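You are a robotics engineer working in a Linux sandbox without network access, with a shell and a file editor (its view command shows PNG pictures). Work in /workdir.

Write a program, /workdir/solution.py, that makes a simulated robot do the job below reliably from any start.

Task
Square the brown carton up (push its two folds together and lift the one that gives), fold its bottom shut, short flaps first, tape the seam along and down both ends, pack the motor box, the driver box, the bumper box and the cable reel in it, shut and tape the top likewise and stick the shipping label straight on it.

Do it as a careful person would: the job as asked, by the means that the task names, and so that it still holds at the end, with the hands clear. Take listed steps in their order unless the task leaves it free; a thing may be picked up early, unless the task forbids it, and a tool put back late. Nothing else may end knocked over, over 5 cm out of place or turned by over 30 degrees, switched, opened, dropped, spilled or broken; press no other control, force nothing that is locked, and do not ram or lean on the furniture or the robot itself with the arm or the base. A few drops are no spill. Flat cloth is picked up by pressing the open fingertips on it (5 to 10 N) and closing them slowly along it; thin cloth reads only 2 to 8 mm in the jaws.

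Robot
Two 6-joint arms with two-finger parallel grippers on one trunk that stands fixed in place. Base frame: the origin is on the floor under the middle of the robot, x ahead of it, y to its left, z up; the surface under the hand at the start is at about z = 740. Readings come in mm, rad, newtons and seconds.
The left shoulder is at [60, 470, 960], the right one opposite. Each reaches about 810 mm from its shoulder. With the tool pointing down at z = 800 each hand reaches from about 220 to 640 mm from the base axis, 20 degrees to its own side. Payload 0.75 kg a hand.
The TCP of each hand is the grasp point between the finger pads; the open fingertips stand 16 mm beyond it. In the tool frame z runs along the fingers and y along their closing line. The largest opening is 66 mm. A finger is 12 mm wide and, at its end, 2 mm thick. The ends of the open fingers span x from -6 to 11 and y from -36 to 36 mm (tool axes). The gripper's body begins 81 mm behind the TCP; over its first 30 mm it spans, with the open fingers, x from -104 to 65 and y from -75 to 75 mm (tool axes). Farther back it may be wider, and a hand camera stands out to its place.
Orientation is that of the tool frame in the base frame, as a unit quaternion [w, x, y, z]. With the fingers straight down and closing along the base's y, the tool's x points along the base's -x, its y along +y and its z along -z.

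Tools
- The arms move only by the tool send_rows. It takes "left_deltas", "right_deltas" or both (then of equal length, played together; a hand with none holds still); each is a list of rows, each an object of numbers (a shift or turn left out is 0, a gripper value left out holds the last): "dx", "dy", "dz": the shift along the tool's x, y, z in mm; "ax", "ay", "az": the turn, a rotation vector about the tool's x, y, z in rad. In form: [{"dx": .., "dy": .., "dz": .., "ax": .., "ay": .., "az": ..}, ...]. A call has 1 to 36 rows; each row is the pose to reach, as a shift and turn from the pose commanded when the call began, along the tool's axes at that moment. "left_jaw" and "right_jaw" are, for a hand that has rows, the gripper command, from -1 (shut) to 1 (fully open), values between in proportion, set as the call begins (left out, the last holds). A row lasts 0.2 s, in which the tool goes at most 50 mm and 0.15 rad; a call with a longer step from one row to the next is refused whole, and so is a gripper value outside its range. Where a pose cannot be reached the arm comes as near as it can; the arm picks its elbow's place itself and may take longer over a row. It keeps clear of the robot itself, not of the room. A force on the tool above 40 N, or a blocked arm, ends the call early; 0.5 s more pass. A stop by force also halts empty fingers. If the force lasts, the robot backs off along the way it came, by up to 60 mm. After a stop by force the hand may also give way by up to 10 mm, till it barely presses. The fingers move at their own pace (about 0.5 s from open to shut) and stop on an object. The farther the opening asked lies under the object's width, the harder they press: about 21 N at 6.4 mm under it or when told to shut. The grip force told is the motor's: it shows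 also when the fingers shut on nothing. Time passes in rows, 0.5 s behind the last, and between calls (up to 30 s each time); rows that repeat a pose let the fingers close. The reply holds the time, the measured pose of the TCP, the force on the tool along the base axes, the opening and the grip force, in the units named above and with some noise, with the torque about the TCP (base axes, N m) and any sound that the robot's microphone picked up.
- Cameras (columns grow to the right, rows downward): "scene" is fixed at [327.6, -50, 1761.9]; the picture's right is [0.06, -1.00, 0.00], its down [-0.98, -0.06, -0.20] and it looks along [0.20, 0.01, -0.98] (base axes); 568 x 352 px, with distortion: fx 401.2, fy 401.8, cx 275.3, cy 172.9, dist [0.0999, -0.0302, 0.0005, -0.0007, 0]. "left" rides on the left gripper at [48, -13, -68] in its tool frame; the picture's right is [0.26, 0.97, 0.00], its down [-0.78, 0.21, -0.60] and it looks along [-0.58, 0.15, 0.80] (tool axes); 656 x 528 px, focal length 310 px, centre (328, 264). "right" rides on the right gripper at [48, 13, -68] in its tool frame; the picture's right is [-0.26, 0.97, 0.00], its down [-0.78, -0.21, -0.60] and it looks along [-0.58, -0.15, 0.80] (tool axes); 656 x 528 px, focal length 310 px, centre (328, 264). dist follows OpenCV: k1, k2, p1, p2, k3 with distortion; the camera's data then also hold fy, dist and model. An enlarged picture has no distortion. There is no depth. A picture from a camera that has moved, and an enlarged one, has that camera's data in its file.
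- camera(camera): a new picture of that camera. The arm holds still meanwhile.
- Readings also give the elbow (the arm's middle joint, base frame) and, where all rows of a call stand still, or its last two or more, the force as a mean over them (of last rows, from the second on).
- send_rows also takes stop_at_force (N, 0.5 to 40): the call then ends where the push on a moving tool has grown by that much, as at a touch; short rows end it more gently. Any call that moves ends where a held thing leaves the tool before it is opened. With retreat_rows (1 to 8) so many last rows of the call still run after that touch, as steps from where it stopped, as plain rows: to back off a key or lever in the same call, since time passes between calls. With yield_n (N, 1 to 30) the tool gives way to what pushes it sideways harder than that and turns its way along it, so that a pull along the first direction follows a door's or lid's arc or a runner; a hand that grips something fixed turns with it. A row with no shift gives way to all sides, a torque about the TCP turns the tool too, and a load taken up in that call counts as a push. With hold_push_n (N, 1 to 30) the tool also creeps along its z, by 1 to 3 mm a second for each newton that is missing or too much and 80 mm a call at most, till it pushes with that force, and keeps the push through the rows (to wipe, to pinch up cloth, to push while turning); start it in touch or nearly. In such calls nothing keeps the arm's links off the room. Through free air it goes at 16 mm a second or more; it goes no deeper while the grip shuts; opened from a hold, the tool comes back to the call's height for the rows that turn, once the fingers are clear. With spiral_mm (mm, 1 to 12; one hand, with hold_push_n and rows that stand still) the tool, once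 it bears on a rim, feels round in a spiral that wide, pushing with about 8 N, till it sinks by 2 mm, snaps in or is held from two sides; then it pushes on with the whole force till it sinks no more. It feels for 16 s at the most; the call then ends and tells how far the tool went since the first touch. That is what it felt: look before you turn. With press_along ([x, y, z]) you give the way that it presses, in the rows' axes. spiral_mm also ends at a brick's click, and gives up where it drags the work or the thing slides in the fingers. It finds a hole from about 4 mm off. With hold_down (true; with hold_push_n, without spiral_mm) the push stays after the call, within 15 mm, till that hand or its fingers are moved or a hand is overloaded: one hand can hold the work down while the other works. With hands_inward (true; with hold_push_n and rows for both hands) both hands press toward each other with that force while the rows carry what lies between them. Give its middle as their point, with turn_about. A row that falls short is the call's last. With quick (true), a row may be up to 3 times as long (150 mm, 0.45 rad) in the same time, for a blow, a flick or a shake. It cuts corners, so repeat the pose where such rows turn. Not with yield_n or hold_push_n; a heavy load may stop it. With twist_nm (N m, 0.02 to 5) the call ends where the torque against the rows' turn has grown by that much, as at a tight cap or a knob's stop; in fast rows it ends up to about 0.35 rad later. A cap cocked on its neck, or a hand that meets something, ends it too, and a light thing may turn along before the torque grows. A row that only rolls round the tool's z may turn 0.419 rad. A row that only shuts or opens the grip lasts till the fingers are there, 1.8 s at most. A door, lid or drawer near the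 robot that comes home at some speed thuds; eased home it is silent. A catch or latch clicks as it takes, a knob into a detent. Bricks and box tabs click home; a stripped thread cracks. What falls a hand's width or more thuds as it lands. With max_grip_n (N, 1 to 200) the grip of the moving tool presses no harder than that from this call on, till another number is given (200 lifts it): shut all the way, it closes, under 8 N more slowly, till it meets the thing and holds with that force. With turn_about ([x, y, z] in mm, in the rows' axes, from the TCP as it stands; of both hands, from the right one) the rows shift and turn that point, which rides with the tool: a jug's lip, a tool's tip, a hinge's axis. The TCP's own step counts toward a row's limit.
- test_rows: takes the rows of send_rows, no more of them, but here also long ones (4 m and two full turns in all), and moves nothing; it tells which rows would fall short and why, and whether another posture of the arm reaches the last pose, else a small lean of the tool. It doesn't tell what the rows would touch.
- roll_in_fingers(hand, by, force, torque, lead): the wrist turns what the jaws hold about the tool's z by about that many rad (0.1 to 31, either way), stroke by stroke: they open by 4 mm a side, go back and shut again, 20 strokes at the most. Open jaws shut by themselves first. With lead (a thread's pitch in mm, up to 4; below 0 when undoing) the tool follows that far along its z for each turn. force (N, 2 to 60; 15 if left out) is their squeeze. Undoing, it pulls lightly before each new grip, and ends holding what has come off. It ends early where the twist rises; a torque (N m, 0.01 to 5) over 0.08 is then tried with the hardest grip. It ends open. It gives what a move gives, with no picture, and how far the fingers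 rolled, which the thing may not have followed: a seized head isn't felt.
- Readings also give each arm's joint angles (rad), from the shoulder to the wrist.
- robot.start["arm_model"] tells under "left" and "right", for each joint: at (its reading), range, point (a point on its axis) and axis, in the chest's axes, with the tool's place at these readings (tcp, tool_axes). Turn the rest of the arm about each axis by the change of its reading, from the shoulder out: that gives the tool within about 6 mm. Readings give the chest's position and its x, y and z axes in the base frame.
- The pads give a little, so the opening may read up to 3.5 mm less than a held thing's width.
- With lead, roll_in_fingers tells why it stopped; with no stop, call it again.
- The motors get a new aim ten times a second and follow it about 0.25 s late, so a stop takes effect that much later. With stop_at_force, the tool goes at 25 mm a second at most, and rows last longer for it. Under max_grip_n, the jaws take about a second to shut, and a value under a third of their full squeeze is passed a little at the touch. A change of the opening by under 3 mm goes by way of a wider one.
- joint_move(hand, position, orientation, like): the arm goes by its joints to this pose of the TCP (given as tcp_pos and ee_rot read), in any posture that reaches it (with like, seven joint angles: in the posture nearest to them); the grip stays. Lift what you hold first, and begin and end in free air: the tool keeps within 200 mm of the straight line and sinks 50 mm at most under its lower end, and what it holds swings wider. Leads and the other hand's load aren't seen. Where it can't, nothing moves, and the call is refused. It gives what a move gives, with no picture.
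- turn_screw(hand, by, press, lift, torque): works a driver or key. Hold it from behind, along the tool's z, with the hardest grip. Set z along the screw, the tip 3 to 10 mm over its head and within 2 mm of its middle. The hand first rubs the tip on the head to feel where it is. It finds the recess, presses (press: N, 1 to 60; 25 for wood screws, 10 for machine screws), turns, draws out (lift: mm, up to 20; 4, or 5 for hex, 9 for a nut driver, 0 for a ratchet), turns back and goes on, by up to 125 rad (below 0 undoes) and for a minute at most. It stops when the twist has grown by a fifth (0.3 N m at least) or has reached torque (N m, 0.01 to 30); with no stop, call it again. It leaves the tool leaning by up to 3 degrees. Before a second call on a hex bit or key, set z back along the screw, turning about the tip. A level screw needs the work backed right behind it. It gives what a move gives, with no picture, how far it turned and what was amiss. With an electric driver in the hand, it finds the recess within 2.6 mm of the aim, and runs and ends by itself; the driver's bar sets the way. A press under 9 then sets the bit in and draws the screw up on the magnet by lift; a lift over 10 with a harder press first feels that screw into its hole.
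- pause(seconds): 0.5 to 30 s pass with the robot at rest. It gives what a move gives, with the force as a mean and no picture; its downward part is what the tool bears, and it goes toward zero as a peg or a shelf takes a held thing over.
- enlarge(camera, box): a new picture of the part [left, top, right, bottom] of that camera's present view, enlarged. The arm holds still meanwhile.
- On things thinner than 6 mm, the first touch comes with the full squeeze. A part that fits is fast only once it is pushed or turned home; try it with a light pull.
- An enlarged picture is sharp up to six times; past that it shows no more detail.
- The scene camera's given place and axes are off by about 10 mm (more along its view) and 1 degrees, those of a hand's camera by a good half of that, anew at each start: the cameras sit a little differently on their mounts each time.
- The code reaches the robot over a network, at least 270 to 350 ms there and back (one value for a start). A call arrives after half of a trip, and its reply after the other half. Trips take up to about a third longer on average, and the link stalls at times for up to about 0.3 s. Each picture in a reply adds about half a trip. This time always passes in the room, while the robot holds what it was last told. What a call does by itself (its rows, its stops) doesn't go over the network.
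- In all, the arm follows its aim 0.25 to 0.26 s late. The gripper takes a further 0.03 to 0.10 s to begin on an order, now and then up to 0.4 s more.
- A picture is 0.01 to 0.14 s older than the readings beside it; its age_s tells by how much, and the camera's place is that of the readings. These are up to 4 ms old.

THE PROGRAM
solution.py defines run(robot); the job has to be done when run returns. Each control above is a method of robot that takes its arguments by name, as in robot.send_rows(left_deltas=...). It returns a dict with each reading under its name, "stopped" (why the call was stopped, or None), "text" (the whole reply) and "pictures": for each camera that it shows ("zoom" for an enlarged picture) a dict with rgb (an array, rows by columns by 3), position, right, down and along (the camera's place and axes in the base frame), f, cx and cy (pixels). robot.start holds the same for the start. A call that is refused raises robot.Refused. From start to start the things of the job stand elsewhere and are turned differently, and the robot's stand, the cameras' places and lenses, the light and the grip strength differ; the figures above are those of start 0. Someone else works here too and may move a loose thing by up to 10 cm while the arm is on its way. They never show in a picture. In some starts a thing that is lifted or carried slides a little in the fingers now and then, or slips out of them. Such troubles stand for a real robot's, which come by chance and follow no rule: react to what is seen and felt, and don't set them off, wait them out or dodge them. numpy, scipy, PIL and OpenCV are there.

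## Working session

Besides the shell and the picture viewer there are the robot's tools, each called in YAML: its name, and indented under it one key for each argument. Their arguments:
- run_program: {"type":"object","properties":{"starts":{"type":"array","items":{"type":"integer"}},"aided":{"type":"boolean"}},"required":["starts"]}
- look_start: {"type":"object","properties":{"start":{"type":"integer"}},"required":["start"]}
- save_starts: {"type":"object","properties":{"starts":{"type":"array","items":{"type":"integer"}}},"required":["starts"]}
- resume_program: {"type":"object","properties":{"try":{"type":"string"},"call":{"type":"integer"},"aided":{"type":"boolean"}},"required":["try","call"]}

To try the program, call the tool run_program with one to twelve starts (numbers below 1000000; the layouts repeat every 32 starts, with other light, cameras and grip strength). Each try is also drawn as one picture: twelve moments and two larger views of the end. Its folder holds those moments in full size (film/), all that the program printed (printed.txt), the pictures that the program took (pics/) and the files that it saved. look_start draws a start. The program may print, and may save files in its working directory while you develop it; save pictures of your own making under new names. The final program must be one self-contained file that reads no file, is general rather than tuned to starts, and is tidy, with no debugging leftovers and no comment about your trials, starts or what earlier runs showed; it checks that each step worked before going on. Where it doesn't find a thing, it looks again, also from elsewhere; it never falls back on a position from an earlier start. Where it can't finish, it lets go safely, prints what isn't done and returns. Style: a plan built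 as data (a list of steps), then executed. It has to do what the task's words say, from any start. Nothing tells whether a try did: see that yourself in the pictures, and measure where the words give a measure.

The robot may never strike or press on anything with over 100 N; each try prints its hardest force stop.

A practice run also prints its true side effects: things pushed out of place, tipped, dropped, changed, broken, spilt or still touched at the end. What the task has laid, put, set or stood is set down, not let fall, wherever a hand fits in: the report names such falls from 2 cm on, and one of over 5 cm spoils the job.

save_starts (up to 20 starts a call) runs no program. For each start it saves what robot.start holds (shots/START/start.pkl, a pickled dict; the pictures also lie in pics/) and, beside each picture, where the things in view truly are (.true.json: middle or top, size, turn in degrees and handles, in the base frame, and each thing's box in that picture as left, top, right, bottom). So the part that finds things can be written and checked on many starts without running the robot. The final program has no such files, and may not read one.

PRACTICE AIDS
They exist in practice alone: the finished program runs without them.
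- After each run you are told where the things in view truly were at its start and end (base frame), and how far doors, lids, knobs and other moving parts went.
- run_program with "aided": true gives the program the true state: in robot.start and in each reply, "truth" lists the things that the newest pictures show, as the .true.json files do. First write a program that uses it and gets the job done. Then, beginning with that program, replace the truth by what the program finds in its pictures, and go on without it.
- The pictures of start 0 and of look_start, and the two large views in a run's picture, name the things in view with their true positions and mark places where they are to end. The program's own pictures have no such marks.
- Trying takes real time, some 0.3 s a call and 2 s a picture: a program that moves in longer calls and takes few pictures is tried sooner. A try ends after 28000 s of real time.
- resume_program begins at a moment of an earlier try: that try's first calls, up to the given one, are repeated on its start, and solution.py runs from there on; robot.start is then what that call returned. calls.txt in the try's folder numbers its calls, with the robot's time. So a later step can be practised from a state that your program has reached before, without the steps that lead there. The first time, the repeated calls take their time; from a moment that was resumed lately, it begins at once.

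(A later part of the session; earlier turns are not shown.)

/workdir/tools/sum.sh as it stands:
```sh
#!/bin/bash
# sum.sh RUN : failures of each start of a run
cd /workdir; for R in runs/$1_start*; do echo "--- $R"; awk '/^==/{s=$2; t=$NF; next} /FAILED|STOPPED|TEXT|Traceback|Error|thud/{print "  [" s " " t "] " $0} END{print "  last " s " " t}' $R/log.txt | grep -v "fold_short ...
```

run_program:
  starts: [256,257,259,260,263,267,269,272,273,274,277,278]
  aided: true

```text
start 256: the program ran to its end; ended at 1066 s after 430 calls; force stops 0; side effects: none; picture: runs/089_start256/film.png
truly, at the start (base frame, mm): motor box middle [410.0, 20.0, 759.0], turned -157.0 degrees; brown carton inside top [489.0, -190.0, 818.0], turned -88.0 degrees; driver box middle [425.0, 108.0, 751.0], turned 159.0 degrees; bumper box middle [428.0, 198.0, 756.0], turned 180.0 degrees; cable reel middle [541.0, 239.0, 757.0], turned 179.0 degrees; shipping label middle [655.0, 112.0, 815.0], turned -118.0 degrees; brown carton left bottom flap middle [447.0, -156.0, 748.0], turned to 0.0 degrees (shut 90.0, open 0.0); brown carton front bottom flap middle [445.0, -191.0, 742.0], turned to 0.0 degrees (shut 90.0, open 0.0); brown carton left wall middle [530.0, -154.0, 748.0], turned to 2.0 degrees (shut 90.0, open 0.0); brown carton back bottom flap middle [449.0, -341.0, 751.0], turned to 0.0 degrees (shut 90.0, open 0.0); brown carton back wall middle [535.0, -339.0, 751.0], turned to 178.0 degrees (shut 90.0, open 0.0); brown carton left top flap middle [612.0, -151.0, 748.0], turned to 0.0 degrees (shut 90.0, open 0.0); brown carton front top flap middle [617.0, -186.0, 742.0], turned to 0.0 degrees (shut 90.0, open 0.0); brown carton back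 top flap middle [622.0, -336.0, 751.0], turned to 0.0 degrees (shut 90.0, open 0.0)
truly, at the end (base frame, mm): brown carton middle [399.0, -164.0, 790.0], turned 135.0 degrees; shipping label middle [432.0, -127.0, 840.0], turned -135.0 degrees; red tape gun middle [528.0, -538.0, 769.0], turned -3.0 degrees
truly, parts that move: brown carton left bottom flap turns from 90 (shut) to 0 (open) degrees: 0 at the start, 0 to 151.7 on the way, 89.7 at the end; brown carton front bottom flap turns from 90 (shut) to 0 (open) degrees: 0 at the start, -0.1 to 90.3 on the way, 90 at the end; brown carton left wall turns from 90 (shut) to 0 (open) degrees: 2 at the start, 2 to 135 on the way, 88 at the end; brown carton back bottom flap turns from 90 (shut) to 0 (open) degrees: 0 at the start, -2.2 to 90.3 on the way, 90 at the end; brown carton back wall turns from 90 (shut) to 0 (open) degrees: 178 at the start, 45 to 178 on the way, 92 at the end; brown carton left top flap turns from 90 (shut) to 0 (open) degrees: 0 at the start, -1.3 to 149.9 on the way, 90 at the end; brown carton front top flap turns from 90 (shut) to 0 (open) degrees: 0 at the start, -0.5 to 90.3 on the way, 90.2 at the end; brown carton back top flap turns from 90 (shut) to 0 (open) degrees: 0 at the start, -1.1 to 90.3 on the way, 90.2 at the end

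start 257: the program ran to its end; ended at 972 s after 396 calls; force stops 0; side effects: none; picture: runs/089_start257/film.png
truly, at the start (base frame, mm): brown carton middle [404.0, -21.0, 742.0], turned -110.0 degrees; motor box middle [377.0, 185.0, 759.0], turned 93.0 degrees; brown carton inside top [364.0, -7.0, 818.0], turned -110.0 degrees; driver box middle [396.0, 360.0, 751.0], turned 94.0 degrees; bumper box middle [485.0, 226.0, 756.0], turned 64.0 degrees; cable reel middle [498.0, 357.0, 757.0], turned 57.0 degrees; shipping label middle [580.0, 177.0, 815.0], turned -97.0 degrees; brown carton left bottom flap middle [338.0, 40.0, 748.0], turned to 0.0 degrees (shut 90.0, open 0.0); brown carton front bottom flap middle [322.0, 8.0, 742.0], turned to 0.0 degrees (shut 90.0, open 0.0); brown carton left wall middle [415.0, 12.0, 748.0], turned to 2.0 degrees (shut 90.0, open 0.0); brown carton back bottom flap middle [272.0, -133.0, 751.0], turned to 0.0 degrees (shut 90.0, open 0.0); brown carton back wall middle [353.0, -162.0, 751.0], turned to 178.0 degrees (shut 90.0, open 0.0); brown carton left top flap middle [493.0, -15.0, 748.0], turned to 0.0 degrees (shut 90.0, open 0.0); brown carton front top flap middle [485.0, -50.0, 742.0], turned to 0.0 degrees (shut 90.0, open 0.0); brown carton back top flap middle [435.0, -191.0, 751.0], turned to 0.0 degrees (shut 90.0, open 0.0); label feeder middle [606.0, 174.0, 777.0], turned -97.0 degrees
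truly, at the end (base frame, mm): brown carton middle [405.0, -165.0, 790.0], turned 133.0 degrees; shipping label middle [441.0, -128.0, 840.0], turned -137.0 degrees; red tape gun middle [490.0, -437.0, 769.0], turned -18.0 degrees
truly, parts that move: brown carton left bottom flap turns from 90 (shut) to 0 (open) degrees: 0 at the start, 0 to 154.2 on the way, 89.7 at the end; brown carton front bottom flap turns from 90 (shut) to 0 (open) degrees: 0 at the start, -0.1 to 90.3 on the way, 90 at the end; brown carton left wall turns from 90 (shut) to 0 (open) degrees: 2 at the start, 2 to 135 on the way, 87.5 at the end; brown carton back bottom flap turns from 90 (shut) to 0 (open) degrees: 0 at the start, -4.5 to 90.3 on the way, 90 at the end; brown carton back wall turns from 90 (shut) to 0 (open) degrees: 178 at the start, 45 to 178 on the way, 92.5 at the end; brown carton left top flap turns from 90 (shut) to 0 (open) degrees: 0 at the start, -1.6 to 153 on the way, 92.5 at the end; brown carton front top flap turns from 90 (shut) to 0 (open) degrees: 0 at the start, 0 to 90.4 on the way, 90.3 at the end; brown carton back top flap turns from 90 (shut) to 0 (open) degrees: 0 at the start, -0.3 to 90.4 on the way, 90.2 at the end

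start 259: the program ran to its end; ended at 1021 s after 403 calls; force stops 0; side effects: none; picture: runs/089_start259/film.png
truly, at the start (base frame, mm): brown carton middle [420.0, -75.0, 742.0], turned -90.0 degrees; motor box middle [325.0, 77.0, 759.0], turned 145.0 degrees; brown carton inside top [378.0, -75.0, 818.0], turned -90.0 degrees; driver box middle [357.0, 299.0, 751.0], turned 76.0 degrees; bumper box middle [463.0, 85.0, 756.0], turned -173.0 degrees; cable reel middle [446.0, 312.0, 757.0], turned -106.0 degrees; shipping label middle [550.0, 150.0, 815.0], turned -90.0 degrees; brown carton front bottom flap middle [334.0, -75.0, 742.0], turned to 0.0 degrees (shut 90.0, open 0.0); brown carton left bottom flap middle [338.0, -40.0, 748.0], turned to 0.0 degrees (shut 90.0, open 0.0); brown carton left wall middle [420.0, -40.0, 748.0], turned to 2.0 degrees (shut 90.0, open 0.0); brown carton back bottom flap middle [334.0, -225.0, 751.0], turned to 0.0 degrees (shut 90.0, open 0.0); brown carton back wall middle [420.0, -225.0, 751.0], turned to 178.0 degrees (shut 90.0, open 0.0); label feeder middle [576.0, 150.0, 777.0], turned -90.0 degrees; brown carton left top flap middle [502.0, -40.0, 748.0], turned to 0.0 degrees (shut 90.0, open 0.0); brown carton front top flap middle [506.0, -75.0, 742.0], turned to 0.0 degrees (shut 90.0, open 0.0); brown carton back top flap middle [506.0, -225.0, 751.0], turned to 0.0 degrees (shut 90.0, open 0.0)
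truly, at the end (base frame, mm): brown carton middle [388.0, -170.0, 790.0], turned 136.0 degrees; shipping label middle [420.0, -132.0, 840.0], turned -134.0 degrees; red tape gun middle [454.0, -463.0, 769.0], turned 5.0 degrees
truly, parts that move: brown carton front bottom flap turns from 90 (shut) to 0 (open) degrees: 0 at the start, -0.1 to 90.4 on the way, 90 at the end; brown carton left bottom flap turns from 90 (shut) to 0 (open) degrees: 0 at the start, 0 to 149.1 on the way, 89.7 at the end; brown carton left wall turns from 90 (shut) to 0 (open) degrees: 2 at the start, 2 to 135 on the way, 87.5 at the end; brown carton back bottom flap turns from 90 (shut) to 0 (open) degrees: 0 at the start, -3.9 to 90.4 on the way, 90 at the end; brown carton back wall turns from 90 (shut) to 0 (open) degrees: 178 at the start, 45 to 178 on the way, 92.5 at the end; brown carton left top flap turns from 90 (shut) to 0 (open) degrees: 0 at the start, -1.6 to 153.3 on the way, 92.7 at the end; brown carton front top flap turns from 90 (shut) to 0 (open) degrees: 0 at the start, -0.1 to 90.4 on the way, 90.3 at the end; brown carton back top flap turns from 90 (shut) to 0 (open) degrees: 0 at the start, -0.6 to 90.4 on the way, 90.2 at the end

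start 260: the program ran to its end; ended at 1106 s after 431 calls; force stops 0; side effects: none; picture: runs/089_start260/film.png
truly, at the start (base frame, mm): motor box middle [534.0, 266.0, 759.0], turned 73.0 degrees; brown carton inside top [478.0, -125.0, 818.0], turned -90.0 degrees; driver box middle [648.0, 217.0, 751.0], turned -110.0 degrees; bumper box middle [522.0, 163.0, 756.0], turned 138.0 degrees; cable reel middle [453.0, 265.0, 757.0], turned 107.0 degrees; shipping label middle [650.0, 100.0, 815.0], turned -90.0 degrees; brown carton left bottom flap middle [438.0, -90.0, 748.0], turned to 0.0 degrees (shut 90.0, open 0.0); brown carton front bottom flap middle [434.0, -125.0, 742.0], turned to 0.0 degrees (shut 90.0, open 0.0); brown carton left wall middle [520.0, -90.0, 748.0], turned to 2.0 degrees (shut 90.0, open 0.0); brown carton back bottom flap middle [434.0, -275.0, 751.0], turned to 0.0 degrees (shut 90.0, open 0.0); brown carton back wall middle [520.0, -275.0, 751.0], turned to 178.0 degrees (shut 90.0, open 0.0); brown carton left top flap middle [602.0, -90.0, 748.0], turned to 0.0 degrees (shut 90.0, open 0.0); brown carton front top flap middle [606.0, -125.0, 742.0], turned to 0.0 degrees (shut 90.0, open 0.0); brown carton back top flap middle [606.0, -275.0, 751.0], turned to 0.0 degrees (shut 90.0, open 0.0); label feeder middle [676.0, 100.0, 777.0], turned -90.0 degrees
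truly, at the end (base frame, mm): brown carton middle [398.0, -182.0, 790.0], turned 139.0 degrees; shipping label middle [431.0, -141.0, 840.0], turned -131.0 degrees
truly, parts that move: brown carton left bottom flap turns from 90 (shut) to 0 (open) degrees: 0 at the start, 0 to 150 on the way, 89.7 at the end; brown carton front bottom flap turns from 90 (shut) to 0 (open) degrees: 0 at the start, -0.1 to 90.3 on the way, 90 at the end; brown carton left wall turns from 90 (shut) to 0 (open) degrees: 2 at the start, 2 to 135 on the way, 87.4 at the end; brown carton back bottom flap turns from 90 (shut) to 0 (open) degrees: 0 at the start, -4 to 90.3 on the way, 90 at the end; brown carton back wall turns from 90 (shut) to 0 (open) degrees: 178 at the start, 45 to 178 on the way, 92.6 at the end; brown carton left top flap turns from 90 (shut) to 0 (open) degrees: 0 at the start, -1 to 148.2 on the way, 89.9 at the end; brown carton front top flap turns from 90 (shut) to 0 (open) degrees: 0 at the start, -0.3 to 90.3 on the way, 90.2 at the end; brown carton back top flap turns from 90 (shut) to 0 (open) degrees: 0 at the start, -0.3 to 90.3 on the way, 90.2 at the end

start 263: the program ran to its end; ended at 1029 s after 400 calls; force stops 0; side effects: none; picture: runs/089_start263/film.png
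truly, at the start (base frame, mm): brown carton middle [379.0, -99.0, 742.0], turned -52.0 degrees; motor box middle [317.0, 98.0, 759.0], turned -18.0 degrees; brown carton inside top [346.0, -125.0, 818.0], turned -52.0 degrees; driver box middle [366.0, 340.0, 751.0], turned -110.0 degrees; bumper box middle [490.0, 86.0, 756.0], turned 65.0 degrees; cable reel middle [452.0, 341.0, 757.0], turned 164.0 degrees; shipping label middle [593.0, 175.0, 815.0], turned -93.0 degrees; brown carton left bottom flap middle [292.0, -122.0, 748.0], turned to 0.0 degrees (shut 90.0, open 0.0); brown carton front bottom flap middle [311.0, -152.0, 742.0], turned to 0.0 degrees (shut 90.0, open 0.0); brown carton left top flap middle [422.0, -20.0, 748.0], turned to 0.0 degrees (shut 90.0, open 0.0); brown carton left wall middle [357.0, -71.0, 748.0], turned to 2.0 degrees (shut 90.0, open 0.0); label feeder middle [619.0, 174.0, 777.0], turned -93.0 degrees; brown carton front top flap middle [447.0, -46.0, 742.0], turned to 0.0 degrees (shut 90.0, open 0.0); brown carton back bottom flap middle [404.0, -270.0, 751.0], turned to 0.0 degrees (shut 90.0, open 0.0); brown carton back wall middle [472.0, -217.0, 751.0], turned to 178.0 degrees (shut 90.0, open 0.0); brown carton back top flap middle [539.0, -164.0, 751.0], turned to 0.0 degrees (shut 90.0, open 0.0)
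truly, at the end (base frame, mm): brown carton middle [388.0, -170.0, 790.0], turned 135.0 degrees; shipping label middle [425.0, -132.0, 840.0], turned -135.0 degrees; red tape gun middle [423.0, -506.0, 769.0], turned 13.0 degrees
truly, parts that move: brown carton left bottom flap turns from 90 (shut) to 0 (open) degrees: 0 at the start, 0 to 148 on the way, 89.7 at the end; brown carton front bottom flap turns from 90 (shut) to 0 (open) degrees: 0 at the start, -0.1 to 90.3 on the way, 90 at the end; brown carton left top flap turns from 90 (shut) to 0 (open) degrees: 0 at the start, -1.1 to 151.2 on the way, 91.2 at the end; brown carton left wall turns from 90 (shut) to 0 (open) degrees: 2 at the start, 2 to 135 on the way, 88.9 at the end; brown carton front top flap turns from 90 (shut) to 0 (open) degrees: 0 at the start, -0.5 to 90.4 on the way, 90.3 at the end; brown carton back bottom flap turns from 90 (shut) to 0 (open) degrees: 0 at the start, -5.5 to 90.3 on the way, 90 at the end; brown carton back wall turns from 90 (shut) to 0 (open) degrees: 178 at the start, 45 to 178 on the way, 91.1 at the end; brown carton back top flap turns from 90 (shut) to 0 (open) degrees: 0 at the start, -2.1 to 90.4 on the way, 90.2 at the end

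start 267: the program ran to its end; ended at 1054 s after 407 calls; force stops 0; side effects: none; picture: runs/089_start267/film.png
truly, at the start (base frame, mm): brown carton middle [425.0, -65.0, 742.0], turned -60.0 degrees; motor box middle [305.0, 196.0, 759.0], turned -43.0 degrees; brown carton inside top [388.0, -86.0, 818.0], turned -60.0 degrees; driver box middle [467.0, 248.0, 751.0], turned -47.0 degrees; bumper box middle [317.0, 107.0, 756.0], turned 173.0 degrees; cable reel middle [596.0, 25.0, 757.0], turned 38.0 degrees; shipping label middle [581.0, 142.0, 815.0], turned -93.0 degrees; brown carton left bottom flap middle [336.0, -75.0, 748.0], turned to 0.0 degrees (shut 90.0, open 0.0); brown carton front bottom flap middle [350.0, -108.0, 742.0], turned to 0.0 degrees (shut 90.0, open 0.0); brown carton left wall middle [407.0, -34.0, 748.0], turned to 2.0 degrees (shut 90.0, open 0.0); brown carton back bottom flap middle [425.0, -238.0, 751.0], turned to 0.0 degrees (shut 90.0, open 0.0); brown carton back wall middle [500.0, -195.0, 751.0], turned to 178.0 degrees (shut 90.0, open 0.0); brown carton left top flap middle [479.0, 7.0, 748.0], turned to 0.0 degrees (shut 90.0, open 0.0); brown carton front top flap middle [500.0, -22.0, 742.0], turned to 0.0 degrees (shut 90.0, open 0.0); label feeder middle [607.0, 141.0, 777.0], turned -93.0 degrees; brown carton back top flap middle [574.0, -151.0, 751.0], turned to 0.0 degrees (shut 90.0, open 0.0)
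truly, at the end (base frame, mm): brown carton middle [388.0, -174.0, 790.0], turned 137.0 degrees; shipping label middle [421.0, -136.0, 840.0], turned -133.0 degrees; red tape gun middle [433.0, -458.0, 769.0], turned -9.0 degrees
truly, parts that move: brown carton left bottom flap turns from 90 (shut) to 0 (open) degrees: 0 at the start, 0 to 150.4 on the way, 89.7 at the end; brown carton front bottom flap turns from 90 (shut) to 0 (open) degrees: 0 at the start, -0.1 to 90.3 on the way, 90 at the end; brown carton left wall turns from 90 (shut) to 0 (open) degrees: 2 at the start, 2 to 135 on the way, 88.2 at the end; brown carton back bottom flap turns from 90 (shut) to 0 (open) degrees: 0 at the start, -5.3 to 90.3 on the way, 90 at the end; brown carton back wall turns from 90 (shut) to 0 (open) degrees: 178 at the start, 45 to 178 on the way, 91.8 at the end; brown carton left top flap turns from 90 (shut) to 0 (open) degrees: 0 at the start, 0 to 152.4 on the way, 92 at the end; brown carton front top flap turns from 90 (shut) to 0 (open) degrees: 0 at the start, -0.3 to 90.4 on the way, 90.3 at the end; brown carton back top flap turns from 90 (shut) to 0 (open) degrees: 0 at the start, -2.1 to 90.4 on the way, 90.2 at the end

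start 269: the program ran to its end; ended at 1065 s after 425 calls; force stops 0; side effects: none; picture: runs/089_start269/film.png
truly, at the start (base frame, mm): brown carton middle [469.0, -71.0, 742.0], turned -79.0 degrees; motor box middle [413.0, 168.0, 759.0], turned -177.0 degrees; brown carton inside top [428.0, -79.0, 818.0], turned -79.0 degrees; driver box middle [528.0, 318.0, 751.0], turned 66.0 degrees; bumper box middle [531.0, 220.0, 756.0], turned -152.0 degrees; cable reel middle [529.0, 114.0, 757.0], turned 119.0 degrees; shipping label middle [683.0, 199.0, 815.0], turned -113.0 degrees; brown carton left bottom flap middle [382.0, -52.0, 748.0], turned to 0.0 degrees (shut 90.0, open 0.0); brown carton front bottom flap middle [384.0, -87.0, 742.0], turned to 0.0 degrees (shut 90.0, open 0.0); brown carton left wall middle [463.0, -36.0, 748.0], turned to 2.0 degrees (shut 90.0, open 0.0); brown carton back bottom flap middle [412.0, -234.0, 751.0], turned to 0.0 degrees (shut 90.0, open 0.0); brown carton back wall middle [497.0, -218.0, 751.0], turned to 178.0 degrees (shut 90.0, open 0.0); brown carton left top flap middle [544.0, -21.0, 748.0], turned to 0.0 degrees (shut 90.0, open 0.0); brown carton front top flap middle [554.0, -55.0, 742.0], turned to 0.0 degrees (shut 90.0, open 0.0); brown carton back top flap middle [582.0, -202.0, 751.0], turned to 0.0 degrees (shut 90.0, open 0.0); label feeder middle [707.0, 188.0, 777.0], turned -113.0 degrees
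truly, at the end (base frame, mm): brown carton middle [393.0, -171.0, 790.0], turned 134.0 degrees; shipping label middle [427.0, -129.0, 840.0], turned -136.0 degrees
truly, parts that move: brown carton left bottom flap turns from 90 (shut) to 0 (open) degrees: 0 at the start, 0 to 152.2 on the way, 89.7 at the end; brown carton front bottom flap turns from 90 (shut) to 0 (open) degrees: 0 at the start, -0.1 to 90.4 on the way, 90 at the end; brown carton left wall turns from 90 (shut) to 0 (open) degrees: 2 at the start, 2 to 135 on the way, 87.5 at the end; brown carton back bottom flap turns from 90 (shut) to 0 (open) degrees: 0 at the start, -4.1 to 90.5 on the way, 90 at the end; brown carton back wall turns from 90 (shut) to 0 (open) degrees: 178 at the start, 45 to 178 on the way, 92.5 at the end; brown carton left top flap turns from 90 (shut) to 0 (open) degrees: 0 at the start, -0.7 to 153.4 on the way, 92.7 at the end; brown carton front top flap turns from 90 (shut) to 0 (open) degrees: 0 at the start, -0.6 to 90.4 on the way, 90.3 at the end; brown carton back top flap turns from 90 (shut) to 0 (open) degrees: 0 at the start, -1.5 to 90.4 on the way, 90.2 at the end

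start 272: the program ran to its end; ended at 978 s after 391 calls; force stops 0; side effects: none; picture: runs/089_start272/film.png
truly, at the start (base frame, mm): brown carton middle [484.0, -92.0, 742.0], turned -82.0 degrees; motor box middle [455.0, 283.0, 759.0], turned -120.0 degrees; brown carton inside top [443.0, -97.0, 818.0], turned -82.0 degrees; driver box middle [343.0, 216.0, 751.0], turned -173.0 degrees; bumper box middle [425.0, 89.0, 756.0], turned -88.0 degrees; cable reel middle [518.0, 178.0, 757.0], turned -144.0 degrees; shipping label middle [639.0, 117.0, 815.0], turned -73.0 degrees; brown carton front bottom flap middle [399.0, -104.0, 742.0], turned to 0.0 degrees (shut 90.0, open 0.0); brown carton left bottom flap middle [398.0, -68.0, 748.0], turned to 0.0 degrees (shut 90.0, open 0.0); brown carton back bottom flap middle [420.0, -252.0, 751.0], turned to 0.0 degrees (shut 90.0, open 0.0); brown carton left wall middle [480.0, -57.0, 748.0], turned to 2.0 degrees (shut 90.0, open 0.0); brown carton back wall middle [505.0, -240.0, 751.0], turned to 178.0 degrees (shut 90.0, open 0.0); brown carton left top flap middle [561.0, -46.0, 748.0], turned to 0.0 degrees (shut 90.0, open 0.0); brown carton front top flap middle [570.0, -80.0, 742.0], turned to 0.0 degrees (shut 90.0, open 0.0); label feeder middle [663.0, 125.0, 777.0], turned -73.0 degrees; brown carton back top flap middle [591.0, -228.0, 751.0], turned to 0.0 degrees (shut 90.0, open 0.0)
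truly, at the end (base frame, mm): brown carton middle [392.0, -175.0, 790.0], turned 139.0 degrees; shipping label middle [426.0, -136.0, 840.0], turned -131.0 degrees; red tape gun middle [492.0, -529.0, 769.0], turned -2.0 degrees
truly, parts that move: brown carton front bottom flap turns from 90 (shut) to 0 (open) degrees: 0 at the start, -0.1 to 90.3 on the way, 90 at the end; brown carton left bottom flap turns from 90 (shut) to 0 (open) degrees: 0 at the start, 0 to 147.2 on the way, 89.7 at the end; brown carton back bottom flap turns from 90 (shut) to 0 (open) degrees: 0 at the start, -5.2 to 90.3 on the way, 90 at the end; brown carton left wall turns from 90 (shut) to 0 (open) degrees: 2 at the start, 2 to 135 on the way, 88.5 at the end; brown carton back wall turns from 90 (shut) to 0 (open) degrees: 178 at the start, 45 to 178 on the way, 91.5 at the end; brown carton left top flap turns from 90 (shut) to 0 (open) degrees: 0 at the start, -0.6 to 153.5 on the way, 92.8 at the end; brown carton front top flap turns from 90 (shut) to 0 (open) degrees: 0 at the start, -0.4 to 90.4 on the way, 90.4 at the end; brown carton back top flap turns from 90 (shut) to 0 (open) degrees: 0 at the start, -1.9 to 90.4 on the way, 90.2 at the end

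start 273: the program ran to its end; ended at 1007 s after 401 calls; force stops 0; side effects: none; picture: runs/089_start273/film.png
truly, at the start (base frame, mm): brown carton middle [436.0, -45.0, 742.0], turned -107.0 degrees; motor box middle [353.0, 147.0, 759.0], turned 111.0 degrees; brown carton inside top [395.0, -33.0, 818.0], turned -107.0 degrees; driver box middle [357.0, 241.0, 751.0], turned -12.0 degrees; bumper box middle [454.0, 151.0, 756.0], turned -95.0 degrees; cable reel middle [411.0, 404.0, 757.0], turned -97.0 degrees; shipping label middle [550.0, 284.0, 815.0], turned -113.0 degrees; brown carton back bottom flap middle [309.0, -164.0, 751.0], turned to 0.0 degrees (shut 90.0, open 0.0); brown carton front bottom flap middle [353.0, -20.0, 742.0], turned to 0.0 degrees (shut 90.0, open 0.0); brown carton left bottom flap middle [367.0, 12.0, 748.0], turned to 0.0 degrees (shut 90.0, open 0.0); brown carton back wall middle [392.0, -189.0, 751.0], turned to 178.0 degrees (shut 90.0, open 0.0); brown carton left wall middle [446.0, -12.0, 748.0], turned to 2.0 degrees (shut 90.0, open 0.0); label feeder middle [574.0, 274.0, 777.0], turned -113.0 degrees; brown carton back top flap middle [474.0, -214.0, 751.0], turned to 0.0 degrees (shut 90.0, open 0.0); brown carton front top flap middle [518.0, -71.0, 742.0], turned to 0.0 degrees (shut 90.0, open 0.0); brown carton left top flap middle [525.0, -36.0, 748.0], turned to 0.0 degrees (shut 90.0, open 0.0)
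truly, at the end (base frame, mm): brown carton middle [389.0, -180.0, 790.0], turned 134.0 degrees; shipping label middle [423.0, -142.0, 840.0], turned -135.0 degrees; red tape gun middle [435.0, -408.0, 769.0], turned 15.0 degrees
truly, parts that move: brown carton back bottom flap turns from 90 (shut) to 0 (open) degrees: 0 at the start, -2.4 to 90.3 on the way, 90 at the end; brown carton front bottom flap turns from 90 (shut) to 0 (open) degrees: 0 at the start, -0.1 to 90.3 on the way, 90 at the end; brown carton left bottom flap turns from 90 (shut) to 0 (open) degrees: 0 at the start, 0 to 154 on the way, 89.7 at the end; brown carton back wall turns from 90 (shut) to 0 (open) degrees: 178 at the start, 45 to 178 on the way, 92.6 at the end; brown carton left wall turns from 90 (shut) to 0 (open) degrees: 2 at the start, 2 to 135 on the way, 87.4 at the end; brown carton back top flap turns from 90 (shut) to 0 (open) degrees: 0 at the start, -1.9 to 90.4 on the way, 90.2 at the end; brown carton front top flap turns from 90 (shut) to 0 (open) degrees: 0 at the start, -1.7 to 90.3 on the way, 90.3 at the end; brown carton left top flap turns from 90 (shut) to 0 (open) degrees: 0 at the start, -1 to 151 on the way, 91.3 at the end

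start 274: the program ran to its end; ended at 968 s after 387 calls; force stops 0; side effects: none; picture: runs/089_start274/film.png
truly, at the start (base frame, mm): brown carton middle [355.0, -120.0, 742.0], turned -87.0 degrees; motor box middle [412.0, 231.0, 759.0], turned 98.0 degrees; brown carton inside top [313.0, -123.0, 818.0], turned -87.0 degrees; driver box middle [321.0, 254.0, 751.0], turned 73.0 degrees; bumper box middle [315.0, 65.0, 756.0], turned -49.0 degrees; cable reel middle [457.0, 356.0, 757.0], turned 58.0 degrees; shipping label middle [562.0, 136.0, 815.0], turned -87.0 degrees; brown carton left wall middle [353.0, -85.0, 748.0], turned to 2.0 degrees (shut 90.0, open 0.0); brown carton left bottom flap middle [271.0, -90.0, 748.0], turned to 0.0 degrees (shut 90.0, open 0.0); brown carton front bottom flap middle [269.0, -125.0, 742.0], turned to 0.0 degrees (shut 90.0, open 0.0); brown carton left top flap middle [436.0, -80.0, 748.0], turned to 0.0 degrees (shut 90.0, open 0.0); brown carton front top flap middle [442.0, -115.0, 742.0], turned to 0.0 degrees (shut 90.0, open 0.0); brown carton back wall middle [364.0, -270.0, 751.0], turned to 178.0 degrees (shut 90.0, open 0.0); brown carton back bottom flap middle [278.0, -275.0, 751.0], turned to 0.0 degrees (shut 90.0, open 0.0); brown carton back top flap middle [450.0, -265.0, 751.0], turned to 0.0 degrees (shut 90.0, open 0.0); label feeder middle [588.0, 137.0, 777.0], turned -87.0 degrees
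truly, at the end (base frame, mm): brown carton middle [356.0, -185.0, 790.0], turned 132.0 degrees; shipping label middle [393.0, -148.0, 840.0], turned -138.0 degrees; red tape gun middle [434.0, -512.0, 769.0], turned 7.0 degrees
truly, parts that move: brown carton left wall turns from 90 (shut) to 0 (open) degrees: 2 at the start, 2 to 135 on the way, 87.4 at the end; brown carton left bottom flap turns from 90 (shut) to 0 (open) degrees: 0 at the start, 0 to 151.4 on the way, 89.7 at the end; brown carton front bottom flap turns from 90 (shut) to 0 (open) degrees: 0 at the start, -0.1 to 90.3 on the way, 90 at the end; brown carton left top flap turns from 90 (shut) to 0 (open) degrees: 0 at the start, 0 to 148.9 on the way, 89.9 at the end; brown carton front top flap turns from 90 (shut) to 0 (open) degrees: 0 at the start, 0 to 90.4 on the way, 90.2 at the end; brown carton back wall turns from 90 (shut) to 0 (open) degrees: 178 at the start, 45 to 178 on the way, 92.6 at the end; brown carton back bottom flap turns from 90 (shut) to 0 (open) degrees: 0 at the start, -5.1 to 90.4 on the way, 90 at the end; brown carton back top flap turns from 90 (shut) to 0 (open) degrees: 0 at the start, -1.4 to 90.4 on the way, 90.2 at the end

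start 277: the program ran to its end; ended at 1095 s after 431 calls; force stops 0; side effects: none; picture: runs/089_start277/film.png
truly, at the start (base frame, mm): brown carton middle [406.0, -153.0, 742.0], turned -61.0 degrees; motor box middle [339.0, 78.0, 759.0], turned -15.0 degrees; brown carton inside top [370.0, -174.0, 818.0], turned -61.0 degrees; driver box middle [386.0, 276.0, 751.0], turned 25.0 degrees; bumper box middle [614.0, -43.0, 756.0], turned 69.0 degrees; cable reel middle [448.0, 54.0, 757.0], turned 92.0 degrees; shipping label middle [646.0, 95.0, 815.0], turned -90.0 degrees; brown carton left bottom flap middle [317.0, -163.0, 748.0], turned to 0.0 degrees (shut 90.0, open 0.0); brown carton front bottom flap middle [331.0, -195.0, 742.0], turned to 0.0 degrees (shut 90.0, open 0.0); brown carton left wall middle [389.0, -122.0, 748.0], turned to 2.0 degrees (shut 90.0, open 0.0); brown carton back bottom flap middle [405.0, -326.0, 751.0], turned to 0.0 degrees (shut 90.0, open 0.0); brown carton back wall middle [480.0, -283.0, 751.0], turned to 178.0 degrees (shut 90.0, open 0.0); brown carton left top flap middle [461.0, -82.0, 748.0], turned to 0.0 degrees (shut 90.0, open 0.0); brown carton front top flap middle [481.0, -111.0, 742.0], turned to 0.0 degrees (shut 90.0, open 0.0); brown carton back top flap middle [555.0, -241.0, 751.0], turned to 0.0 degrees (shut 90.0, open 0.0); label feeder middle [672.0, 94.0, 777.0], turned -90.0 degrees
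truly, at the end (base frame, mm): brown carton middle [392.0, -185.0, 790.0], turned 137.0 degrees; shipping label middle [424.0, -146.0, 840.0], turned -133.0 degrees; red tape gun middle [533.0, -523.0, 769.0], turned 31.0 degrees
truly, parts that move: brown carton left bottom flap turns from 90 (shut) to 0 (open) degrees: 0 at the start, 0 to 150.9 on the way, 89.7 at the end; brown carton front bottom flap turns from 90 (shut) to 0 (open) degrees: 0 at the start, -0.1 to 90.3 on the way, 90 at the end; brown carton left wall turns from 90 (shut) to 0 (open) degrees: 2 at the start, 2 to 135 on the way, 87.4 at the end; brown carton back bottom flap turns from 90 (shut) to 0 (open) degrees: 0 at the start, -5.2 to 90.3 on the way, 90 at the end; brown carton back wall turns from 90 (shut) to 0 (open) degrees: 178 at the start, 45 to 178 on the way, 92.6 at the end; brown carton left top flap turns from 90 (shut) to 0 (open) degrees: 0 at the start, -0.4 to 151.7 on the way, 91.5 at the end; brown carton front top flap turns from 90 (shut) to 0 (open) degrees: 0 at the start, -0.3 to 90.4 on the way, 90.3 at the end; brown carton back top flap turns from 90 (shut) to 0 (open) degrees: 0 at the start, -1.5 to 90.3 on the way, 90.2 at the end

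start 278: the program ran to its end; ended at 1205 s after 483 calls; force stops 0; side effects: none; picture: runs/089_start278/film.png
truly, at the start (base frame, mm): brown carton middle [438.0, -57.0, 742.0], turned -64.0 degrees; motor box middle [330.0, 149.0, 759.0], turned 17.0 degrees; brown carton inside top [400.0, -75.0, 818.0], turned -64.0 degrees; driver box middle [380.0, 348.0, 751.0], turned 107.0 degrees; bumper box middle [464.0, 144.0, 756.0], turned -104.0 degrees; cable reel middle [489.0, 270.0, 757.0], turned 36.0 degrees; shipping label middle [646.0, 190.0, 815.0], turned -67.0 degrees; brown carton left bottom flap middle [348.0, -60.0, 748.0], turned to 0.0 degrees (shut 90.0, open 0.0); brown carton front bottom flap middle [360.0, -94.0, 742.0], turned to 0.0 degrees (shut 90.0, open 0.0); brown carton left wall middle [423.0, -25.0, 748.0], turned to 2.0 degrees (shut 90.0, open 0.0); brown carton back bottom flap middle [425.0, -229.0, 751.0], turned to 0.0 degrees (shut 90.0, open 0.0); brown carton back wall middle [503.0, -192.0, 751.0], turned to 178.0 degrees (shut 90.0, open 0.0); brown carton right bottom flap middle [443.0, -259.0, 744.0], turned to -0.0 degrees (shut 90.0, open 0.0); brown carton left top flap middle [497.0, 11.0, 748.0], turned to 0.0 degrees (shut 90.0, open 0.0); brown carton front top flap middle [516.0, -19.0, 742.0], turned to 0.0 degrees (shut 90.0, open 0.0); brown carton right wall middle [518.0, -224.0, 744.0], turned to 2.0 degrees (shut 90.0, open 0.0)
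truly, at the end (base frame, mm): brown carton middle [398.0, -167.0, 790.0], turned 136.0 degrees; shipping label middle [430.0, -131.0, 840.0], turned -133.0 degrees
truly, parts that move: brown carton left bottom flap turns from 90 (shut) to 0 (open) degrees: 0 at the start, 0 to 151.1 on the way, 89.7 at the end; brown carton front bottom flap turns from 90 (shut) to 0 (open) degrees: 0 at the start, -0.1 to 90.4 on the way, 90 at the end; brown carton left wall turns from 90 (shut) to 0 (open) degrees: 2 at the start, 2 to 135 on the way, 87.5 at the end; brown carton back bottom flap turns from 90 (shut) to 0 (open) degrees: 0 at the start, -3.9 to 90.4 on the way, 90 at the end; brown carton back wall turns from 90 (shut) to 0 (open) degrees: 178 at the start, 45 to 178 on the way, 92.5 at the end; brown carton right bottom flap turns from 90 (shut) to 0 (open) degrees: -0 at the start, -0 to 156.5 on the way, 89.7 at the end; brown carton left top flap turns from 90 (shut) to 0 (open) degrees: 0 at the start, -1.3 to 152.3 on the way, 90.8 at the end; brown carton front top flap turns from 90 (shut) to 0 (open) degrees: 0 at the start, 0 to 90.4 on the way, 90.3 at the end
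```

```bash
cd /workdir; W=130 tools/sum.sh 089 | grep -v "STOPPED"
```

```text
--- runs/089_start256
  last 22 t=1062
--- runs/089_start257
  last 22 t=968
--- runs/089_start259
  last 22 t=1017
--- runs/089_start260
  [8 t=352] FAILED a move was stopped: stopped in row 12 (right hand): the held thing left the tool; the commanded pose is now the
  last 22 t=1102
--- runs/089_start263
  last 22 t=1026
--- runs/089_start267
  last 22 t=1051
--- runs/089_start269
  last 22 t=1061
--- runs/089_start272
  last 22 t=974
--- runs/089_start273
  last 22 t=1003
--- runs/089_start274
  last 22 t=965
--- runs/089_start277
  last 22 t=1091
--- runs/089_start278
  [18 t=968]    TEXT 405 take_gun:1732 right hand out of reach, approached as far as the arm can: row 4 (row 4: joint 6 at its end
  [18 t=968] FAILED a move was stopped: out of reach, approached as far as the arm can: row 4
  last 22 t=1202
```

View /workdir/runs/089_start278/film.png

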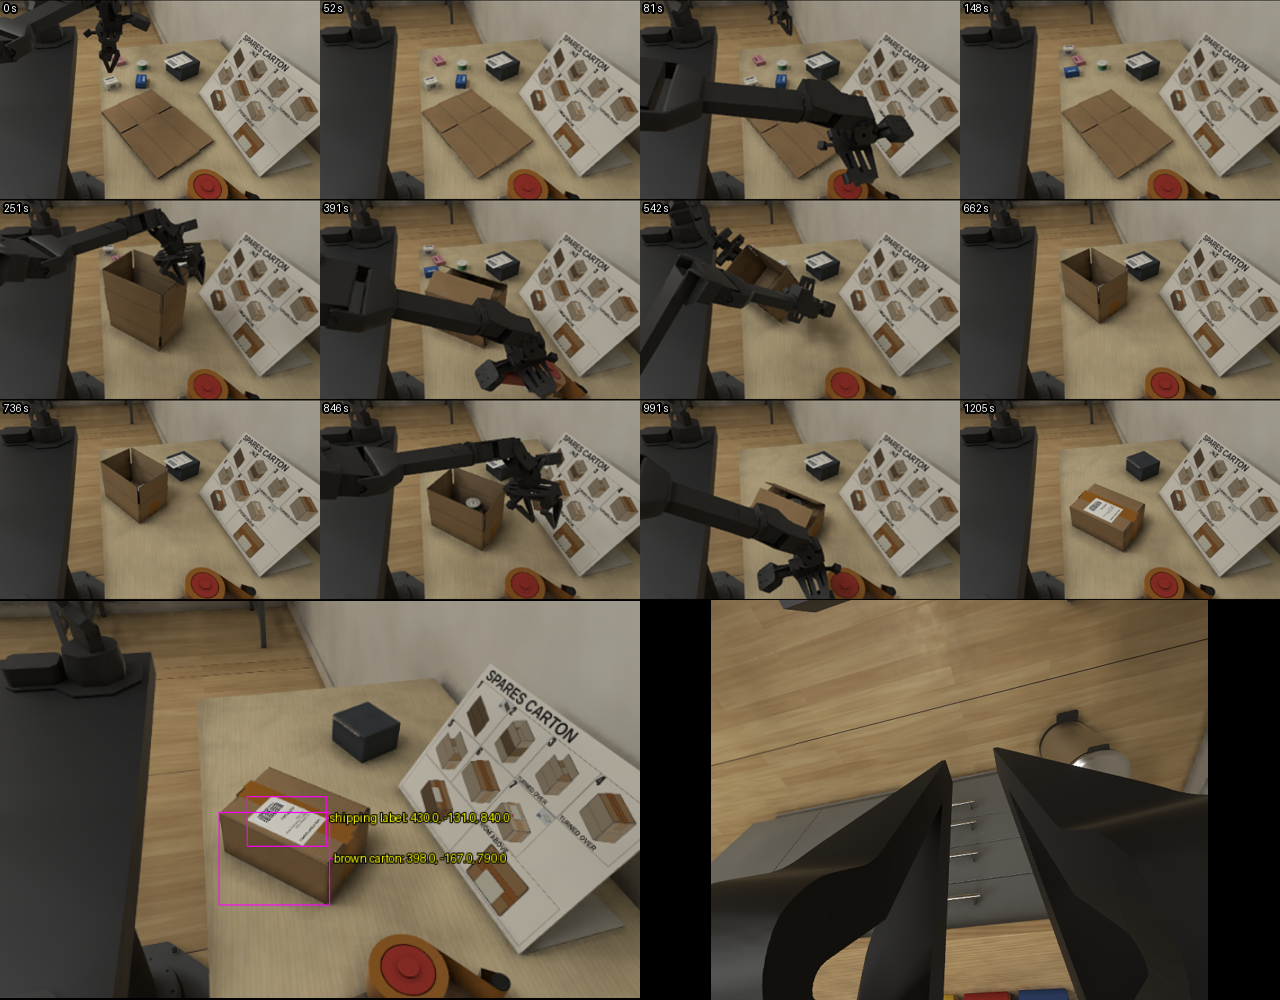

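```bash
cd /workdir && ls runs/089_start278 runs/089_start278/film; awk '/^== 18/{p=1} p' runs/089_start278/log.txt | grep -v "PIC\|ROLL" | head -44 | cut -c1-170; grep "SEEN.*gun" runs/089_start278/log.txt | cut -c1-100 | uniq | head -30
```

```text
runs/089_start278:
calls.txt
film
film.png
log.txt
marks.pkl
pics
printed.txt
shots.pkl
solution.py

runs/089_start278/film:
00_0s.png
01_52s.png
02_81s.png
03_148s.png
04_251s.png
05_391s.png
06_542s.png
07_662s.png
08_736s.png
09_846s.png
10_991s.png
11_1205s.png
== 18 tape the top call 398 t=968
   SEEN scene 0.88 brown carton [447,-115,790] h-44 [88,90,90,90,90,92,52,93,52]
   SEEN scene 0.90 brown carton [446,-115,790] h-44 [87,90,90,90,90,92,52,93,52]
   SEEN scene 0.91 tape gun [550,-414,769]
  [403 t=982] take_gun:1729 |r [449,-438,845] e[-2.9,-0.4,1.2] F[1,0,1] w66
   SEEN right 0.15 tape gun [550,-415,769] ERR [-6.6,-2.3,0.0] yaw -8 tilt 0
   SEEN right 0.89 tape gun [550,-415,769] ERR [-4.9,-6.7,0.0] yaw -1 tilt 0
   TEXT 405 take_gun:1732 right hand out of reach, approached as far as the arm can: row 4 (row 4: joint 6 at its end (1 is at the shoulder); short by 10.0 mm and 0.035 r
  [405 t=984] take_gun:1732 |r [466,-442,812] e[0.0,0.0,0.0] F[-4,0,2] w66
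FAILED a move was stopped: out of reach, approached as far as the arm can: row 4
  [406 t=985] withdraw:1985 |l [248,581,1079] e[-2.4,1.1,-0.6] F[3,-1,1] w25
  [407 t=987] withdraw:1985 |r [466,-443,811] e[0.2,-0.8,-0.6] F[-4,0,2] w66
  [408 t=988] withdraw:1986 |l [250,583,1125] e[-0.2,2.6,0.2] F[-3,-1,-4] w25 |r [461,-444,855] e[0.2,-1.7,-1.3] F[0,1,-3] w66
  [409 t=990] withdraw:1992 |l [249,582,1079] e[-1.3,1.9,-0.8] F[3,2,3] w25
  [412 t=1001] withdraw:1992 |r [-80,-708,1082] e[-0.2,4.5,2.4] F[-1,-1,-3] w66
== 18 tape the top call 412 t=1001
   SEEN scene 0.91 brown carton [447,-115,790] h-44 [87,90,90,90,90,92,52,93,51]
   SEEN scene 0.90 brown carton [447,-115,790] h-44 [87,90,90,90,90,92,52,93,51]
   SEEN scene 0.94 tape gun [549,-414,769]
  [416 t=1009] take_gun:1729 |r [460,-456,845] e[1.7,1.3,0.7] F[1,0,2] w66
   SEEN right 0.90 tape gun [550,-415,769] ERR [-5.2,-7.0,0.0] yaw -1 tilt 0
  [418 t=1012] take_gun:1732 |r [481,-455,769] e[1.7,-0.3,1.7] F[-4,0,2] w66
  [419 t=1017] take_gun:1733 |r [483,-453,768] e[3.5,1.4,1.5] F[-2,0,2] w22
  [420 t=1021] take_gun:1737 |r [536,-446,878] e[0.4,-1.6,-2.3] F[-7,-1,-4] w22
  [421 t=1023] take_gun:1738 |r [536,-446,878] e[0.5,-2.2,-2.6] F[-4,-1,-3] w22
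  [422 t=1025] take_gun:1740 |r [536,-445,911] e[-0.1,-0.9,0.2] F[1,0,-7] w22
   HOLD [-5.1,0.0,0.6] 0.7deg tape gun [603,-406,876] ERR [1.3,-5.5,8.9] yaw 0 tilt 37
  [424 t=1034] lay_tape:1777 |l [383,-56,923] e[-2.6,-0.3,-1.8] F[0,0,2] w66 |r [538,-296,1060] e[-1.7,0.1,-2.2] F[3,0,-1] w22
   SEEN scene 0.83 brown carton [447,-115,790] h-44 [87,90,90,90,90,92,52,93,51] ERR [-2.6,-4.5,-0.0] 0.5deg z[0.0,0.0,1.0] true [88,-99,90,90,90,91,52,93,52]
  [426 t=1036] lay_tape:1778 |l [384,-55,890] e[-2.2,0.2,-0.1] F[1,-1,3] w66
  [427 t=1038] lay_tape:1779 |l [382,-55,871] e[-3.6,0.6,0.8] F[2,-3,8] w66
  [428 t=1039] lay_tape:1780 |l [382,-52,857] e[-3.8,3.6,2.6] F[-2,2,21] w44
   SEEN scene 0.68 brown carton [446,-115,790] h-44 [87,90,90,90,90,90,90,90,90] ERR [-2.9,-4.2,-0.0] 0.5deg z[0.0,0.0,1.0] true [88,-99,90,90,90,91,90,92,90]
   HOLD [-0.1,0.0,-0.1] 0.1deg tape gun [548,-311,977] ERR [-3.5,-4.9,1.6] yaw 2 tilt 90
  [431 t=1045] lay_tape:1791 |l [382,-52,857] e[-3.5,3.7,2.4] F[-2,4,20] w44 |r [644,-294,919] e[-0.6,0.1,-1.4] F[-12,0,-4] w22
   HEARD 432 rip
  [432 t=1047] lay_tape:1791 |l [382,-52,857] e[-3.8,3.1,2.5] F[-4,6,19] w44 |r [634,-286,921] e[-4.4,0.1,0.0] F[17,-4,-4] w22
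   HEARD 433 snap, rip
  [433 t=1050] lay_tape:1791 |l [383,-52,857] e[-2.9,3.4,2.7] F[-5,7,19] w44 |r [634,-281,942] e[-6.0,3.7,-3.4] F[6,-4,-9] w23
   HEARD 434 rip, rip
  [434 t=1052] lay_tape:1791 |l [383,-52,857] e[-3.1,3.6,2.3] F[-5,6,19] w44 |r [635,-280,967] e[-6.2,3.7,-2.0] F[5,-5,-8] w23
  [435 t=1058] lay_tape:1791 |l [382,-52,857] e[-3.6,3.0,2.2] F[-1,2,20] w44 |r [572,-212,1043] e[1.9,0.5,-2.2] F[10,3,-3] w22
   HEARD 436 rip
  [436 t=1060] lay_tape:1791 |l [382,-52,857] e[-3.6,3.0,2.2] F[-3,4,17] w44 |r [566,-212,1031] e[-1.1,3.1,1.6] F[7,1,6] w22
   SEEN scene 0.72 tape gun [554,-423,769]
   SEEN scene 0.98 tape gun [555,-421,769]
   SEEN right 0.88 tape gun [555,-422,769] ERR [-5.4,-6.0,0.0] yaw 0 tilt 0
   SEEN scene 0.91 tape gun [550,-414,769]
   SEEN right 0.15 tape gun [550,-415,769] ERR [-6.6,-2.3,0.0] yaw -8 tilt 0
   SEEN right 0.89 tape gun [550,-415,769] ERR [-4.9,-6.7,0.0] yaw -1 tilt 0
   SEEN scene 0.94 tape gun [549,-414,769]
   SEEN right 0.90 tape gun [550,-415,769] ERR [-5.2,-7.0,0.0] yaw -1 tilt 0
   SEEN scene 0.91 tape gun [548,-413,769]
```

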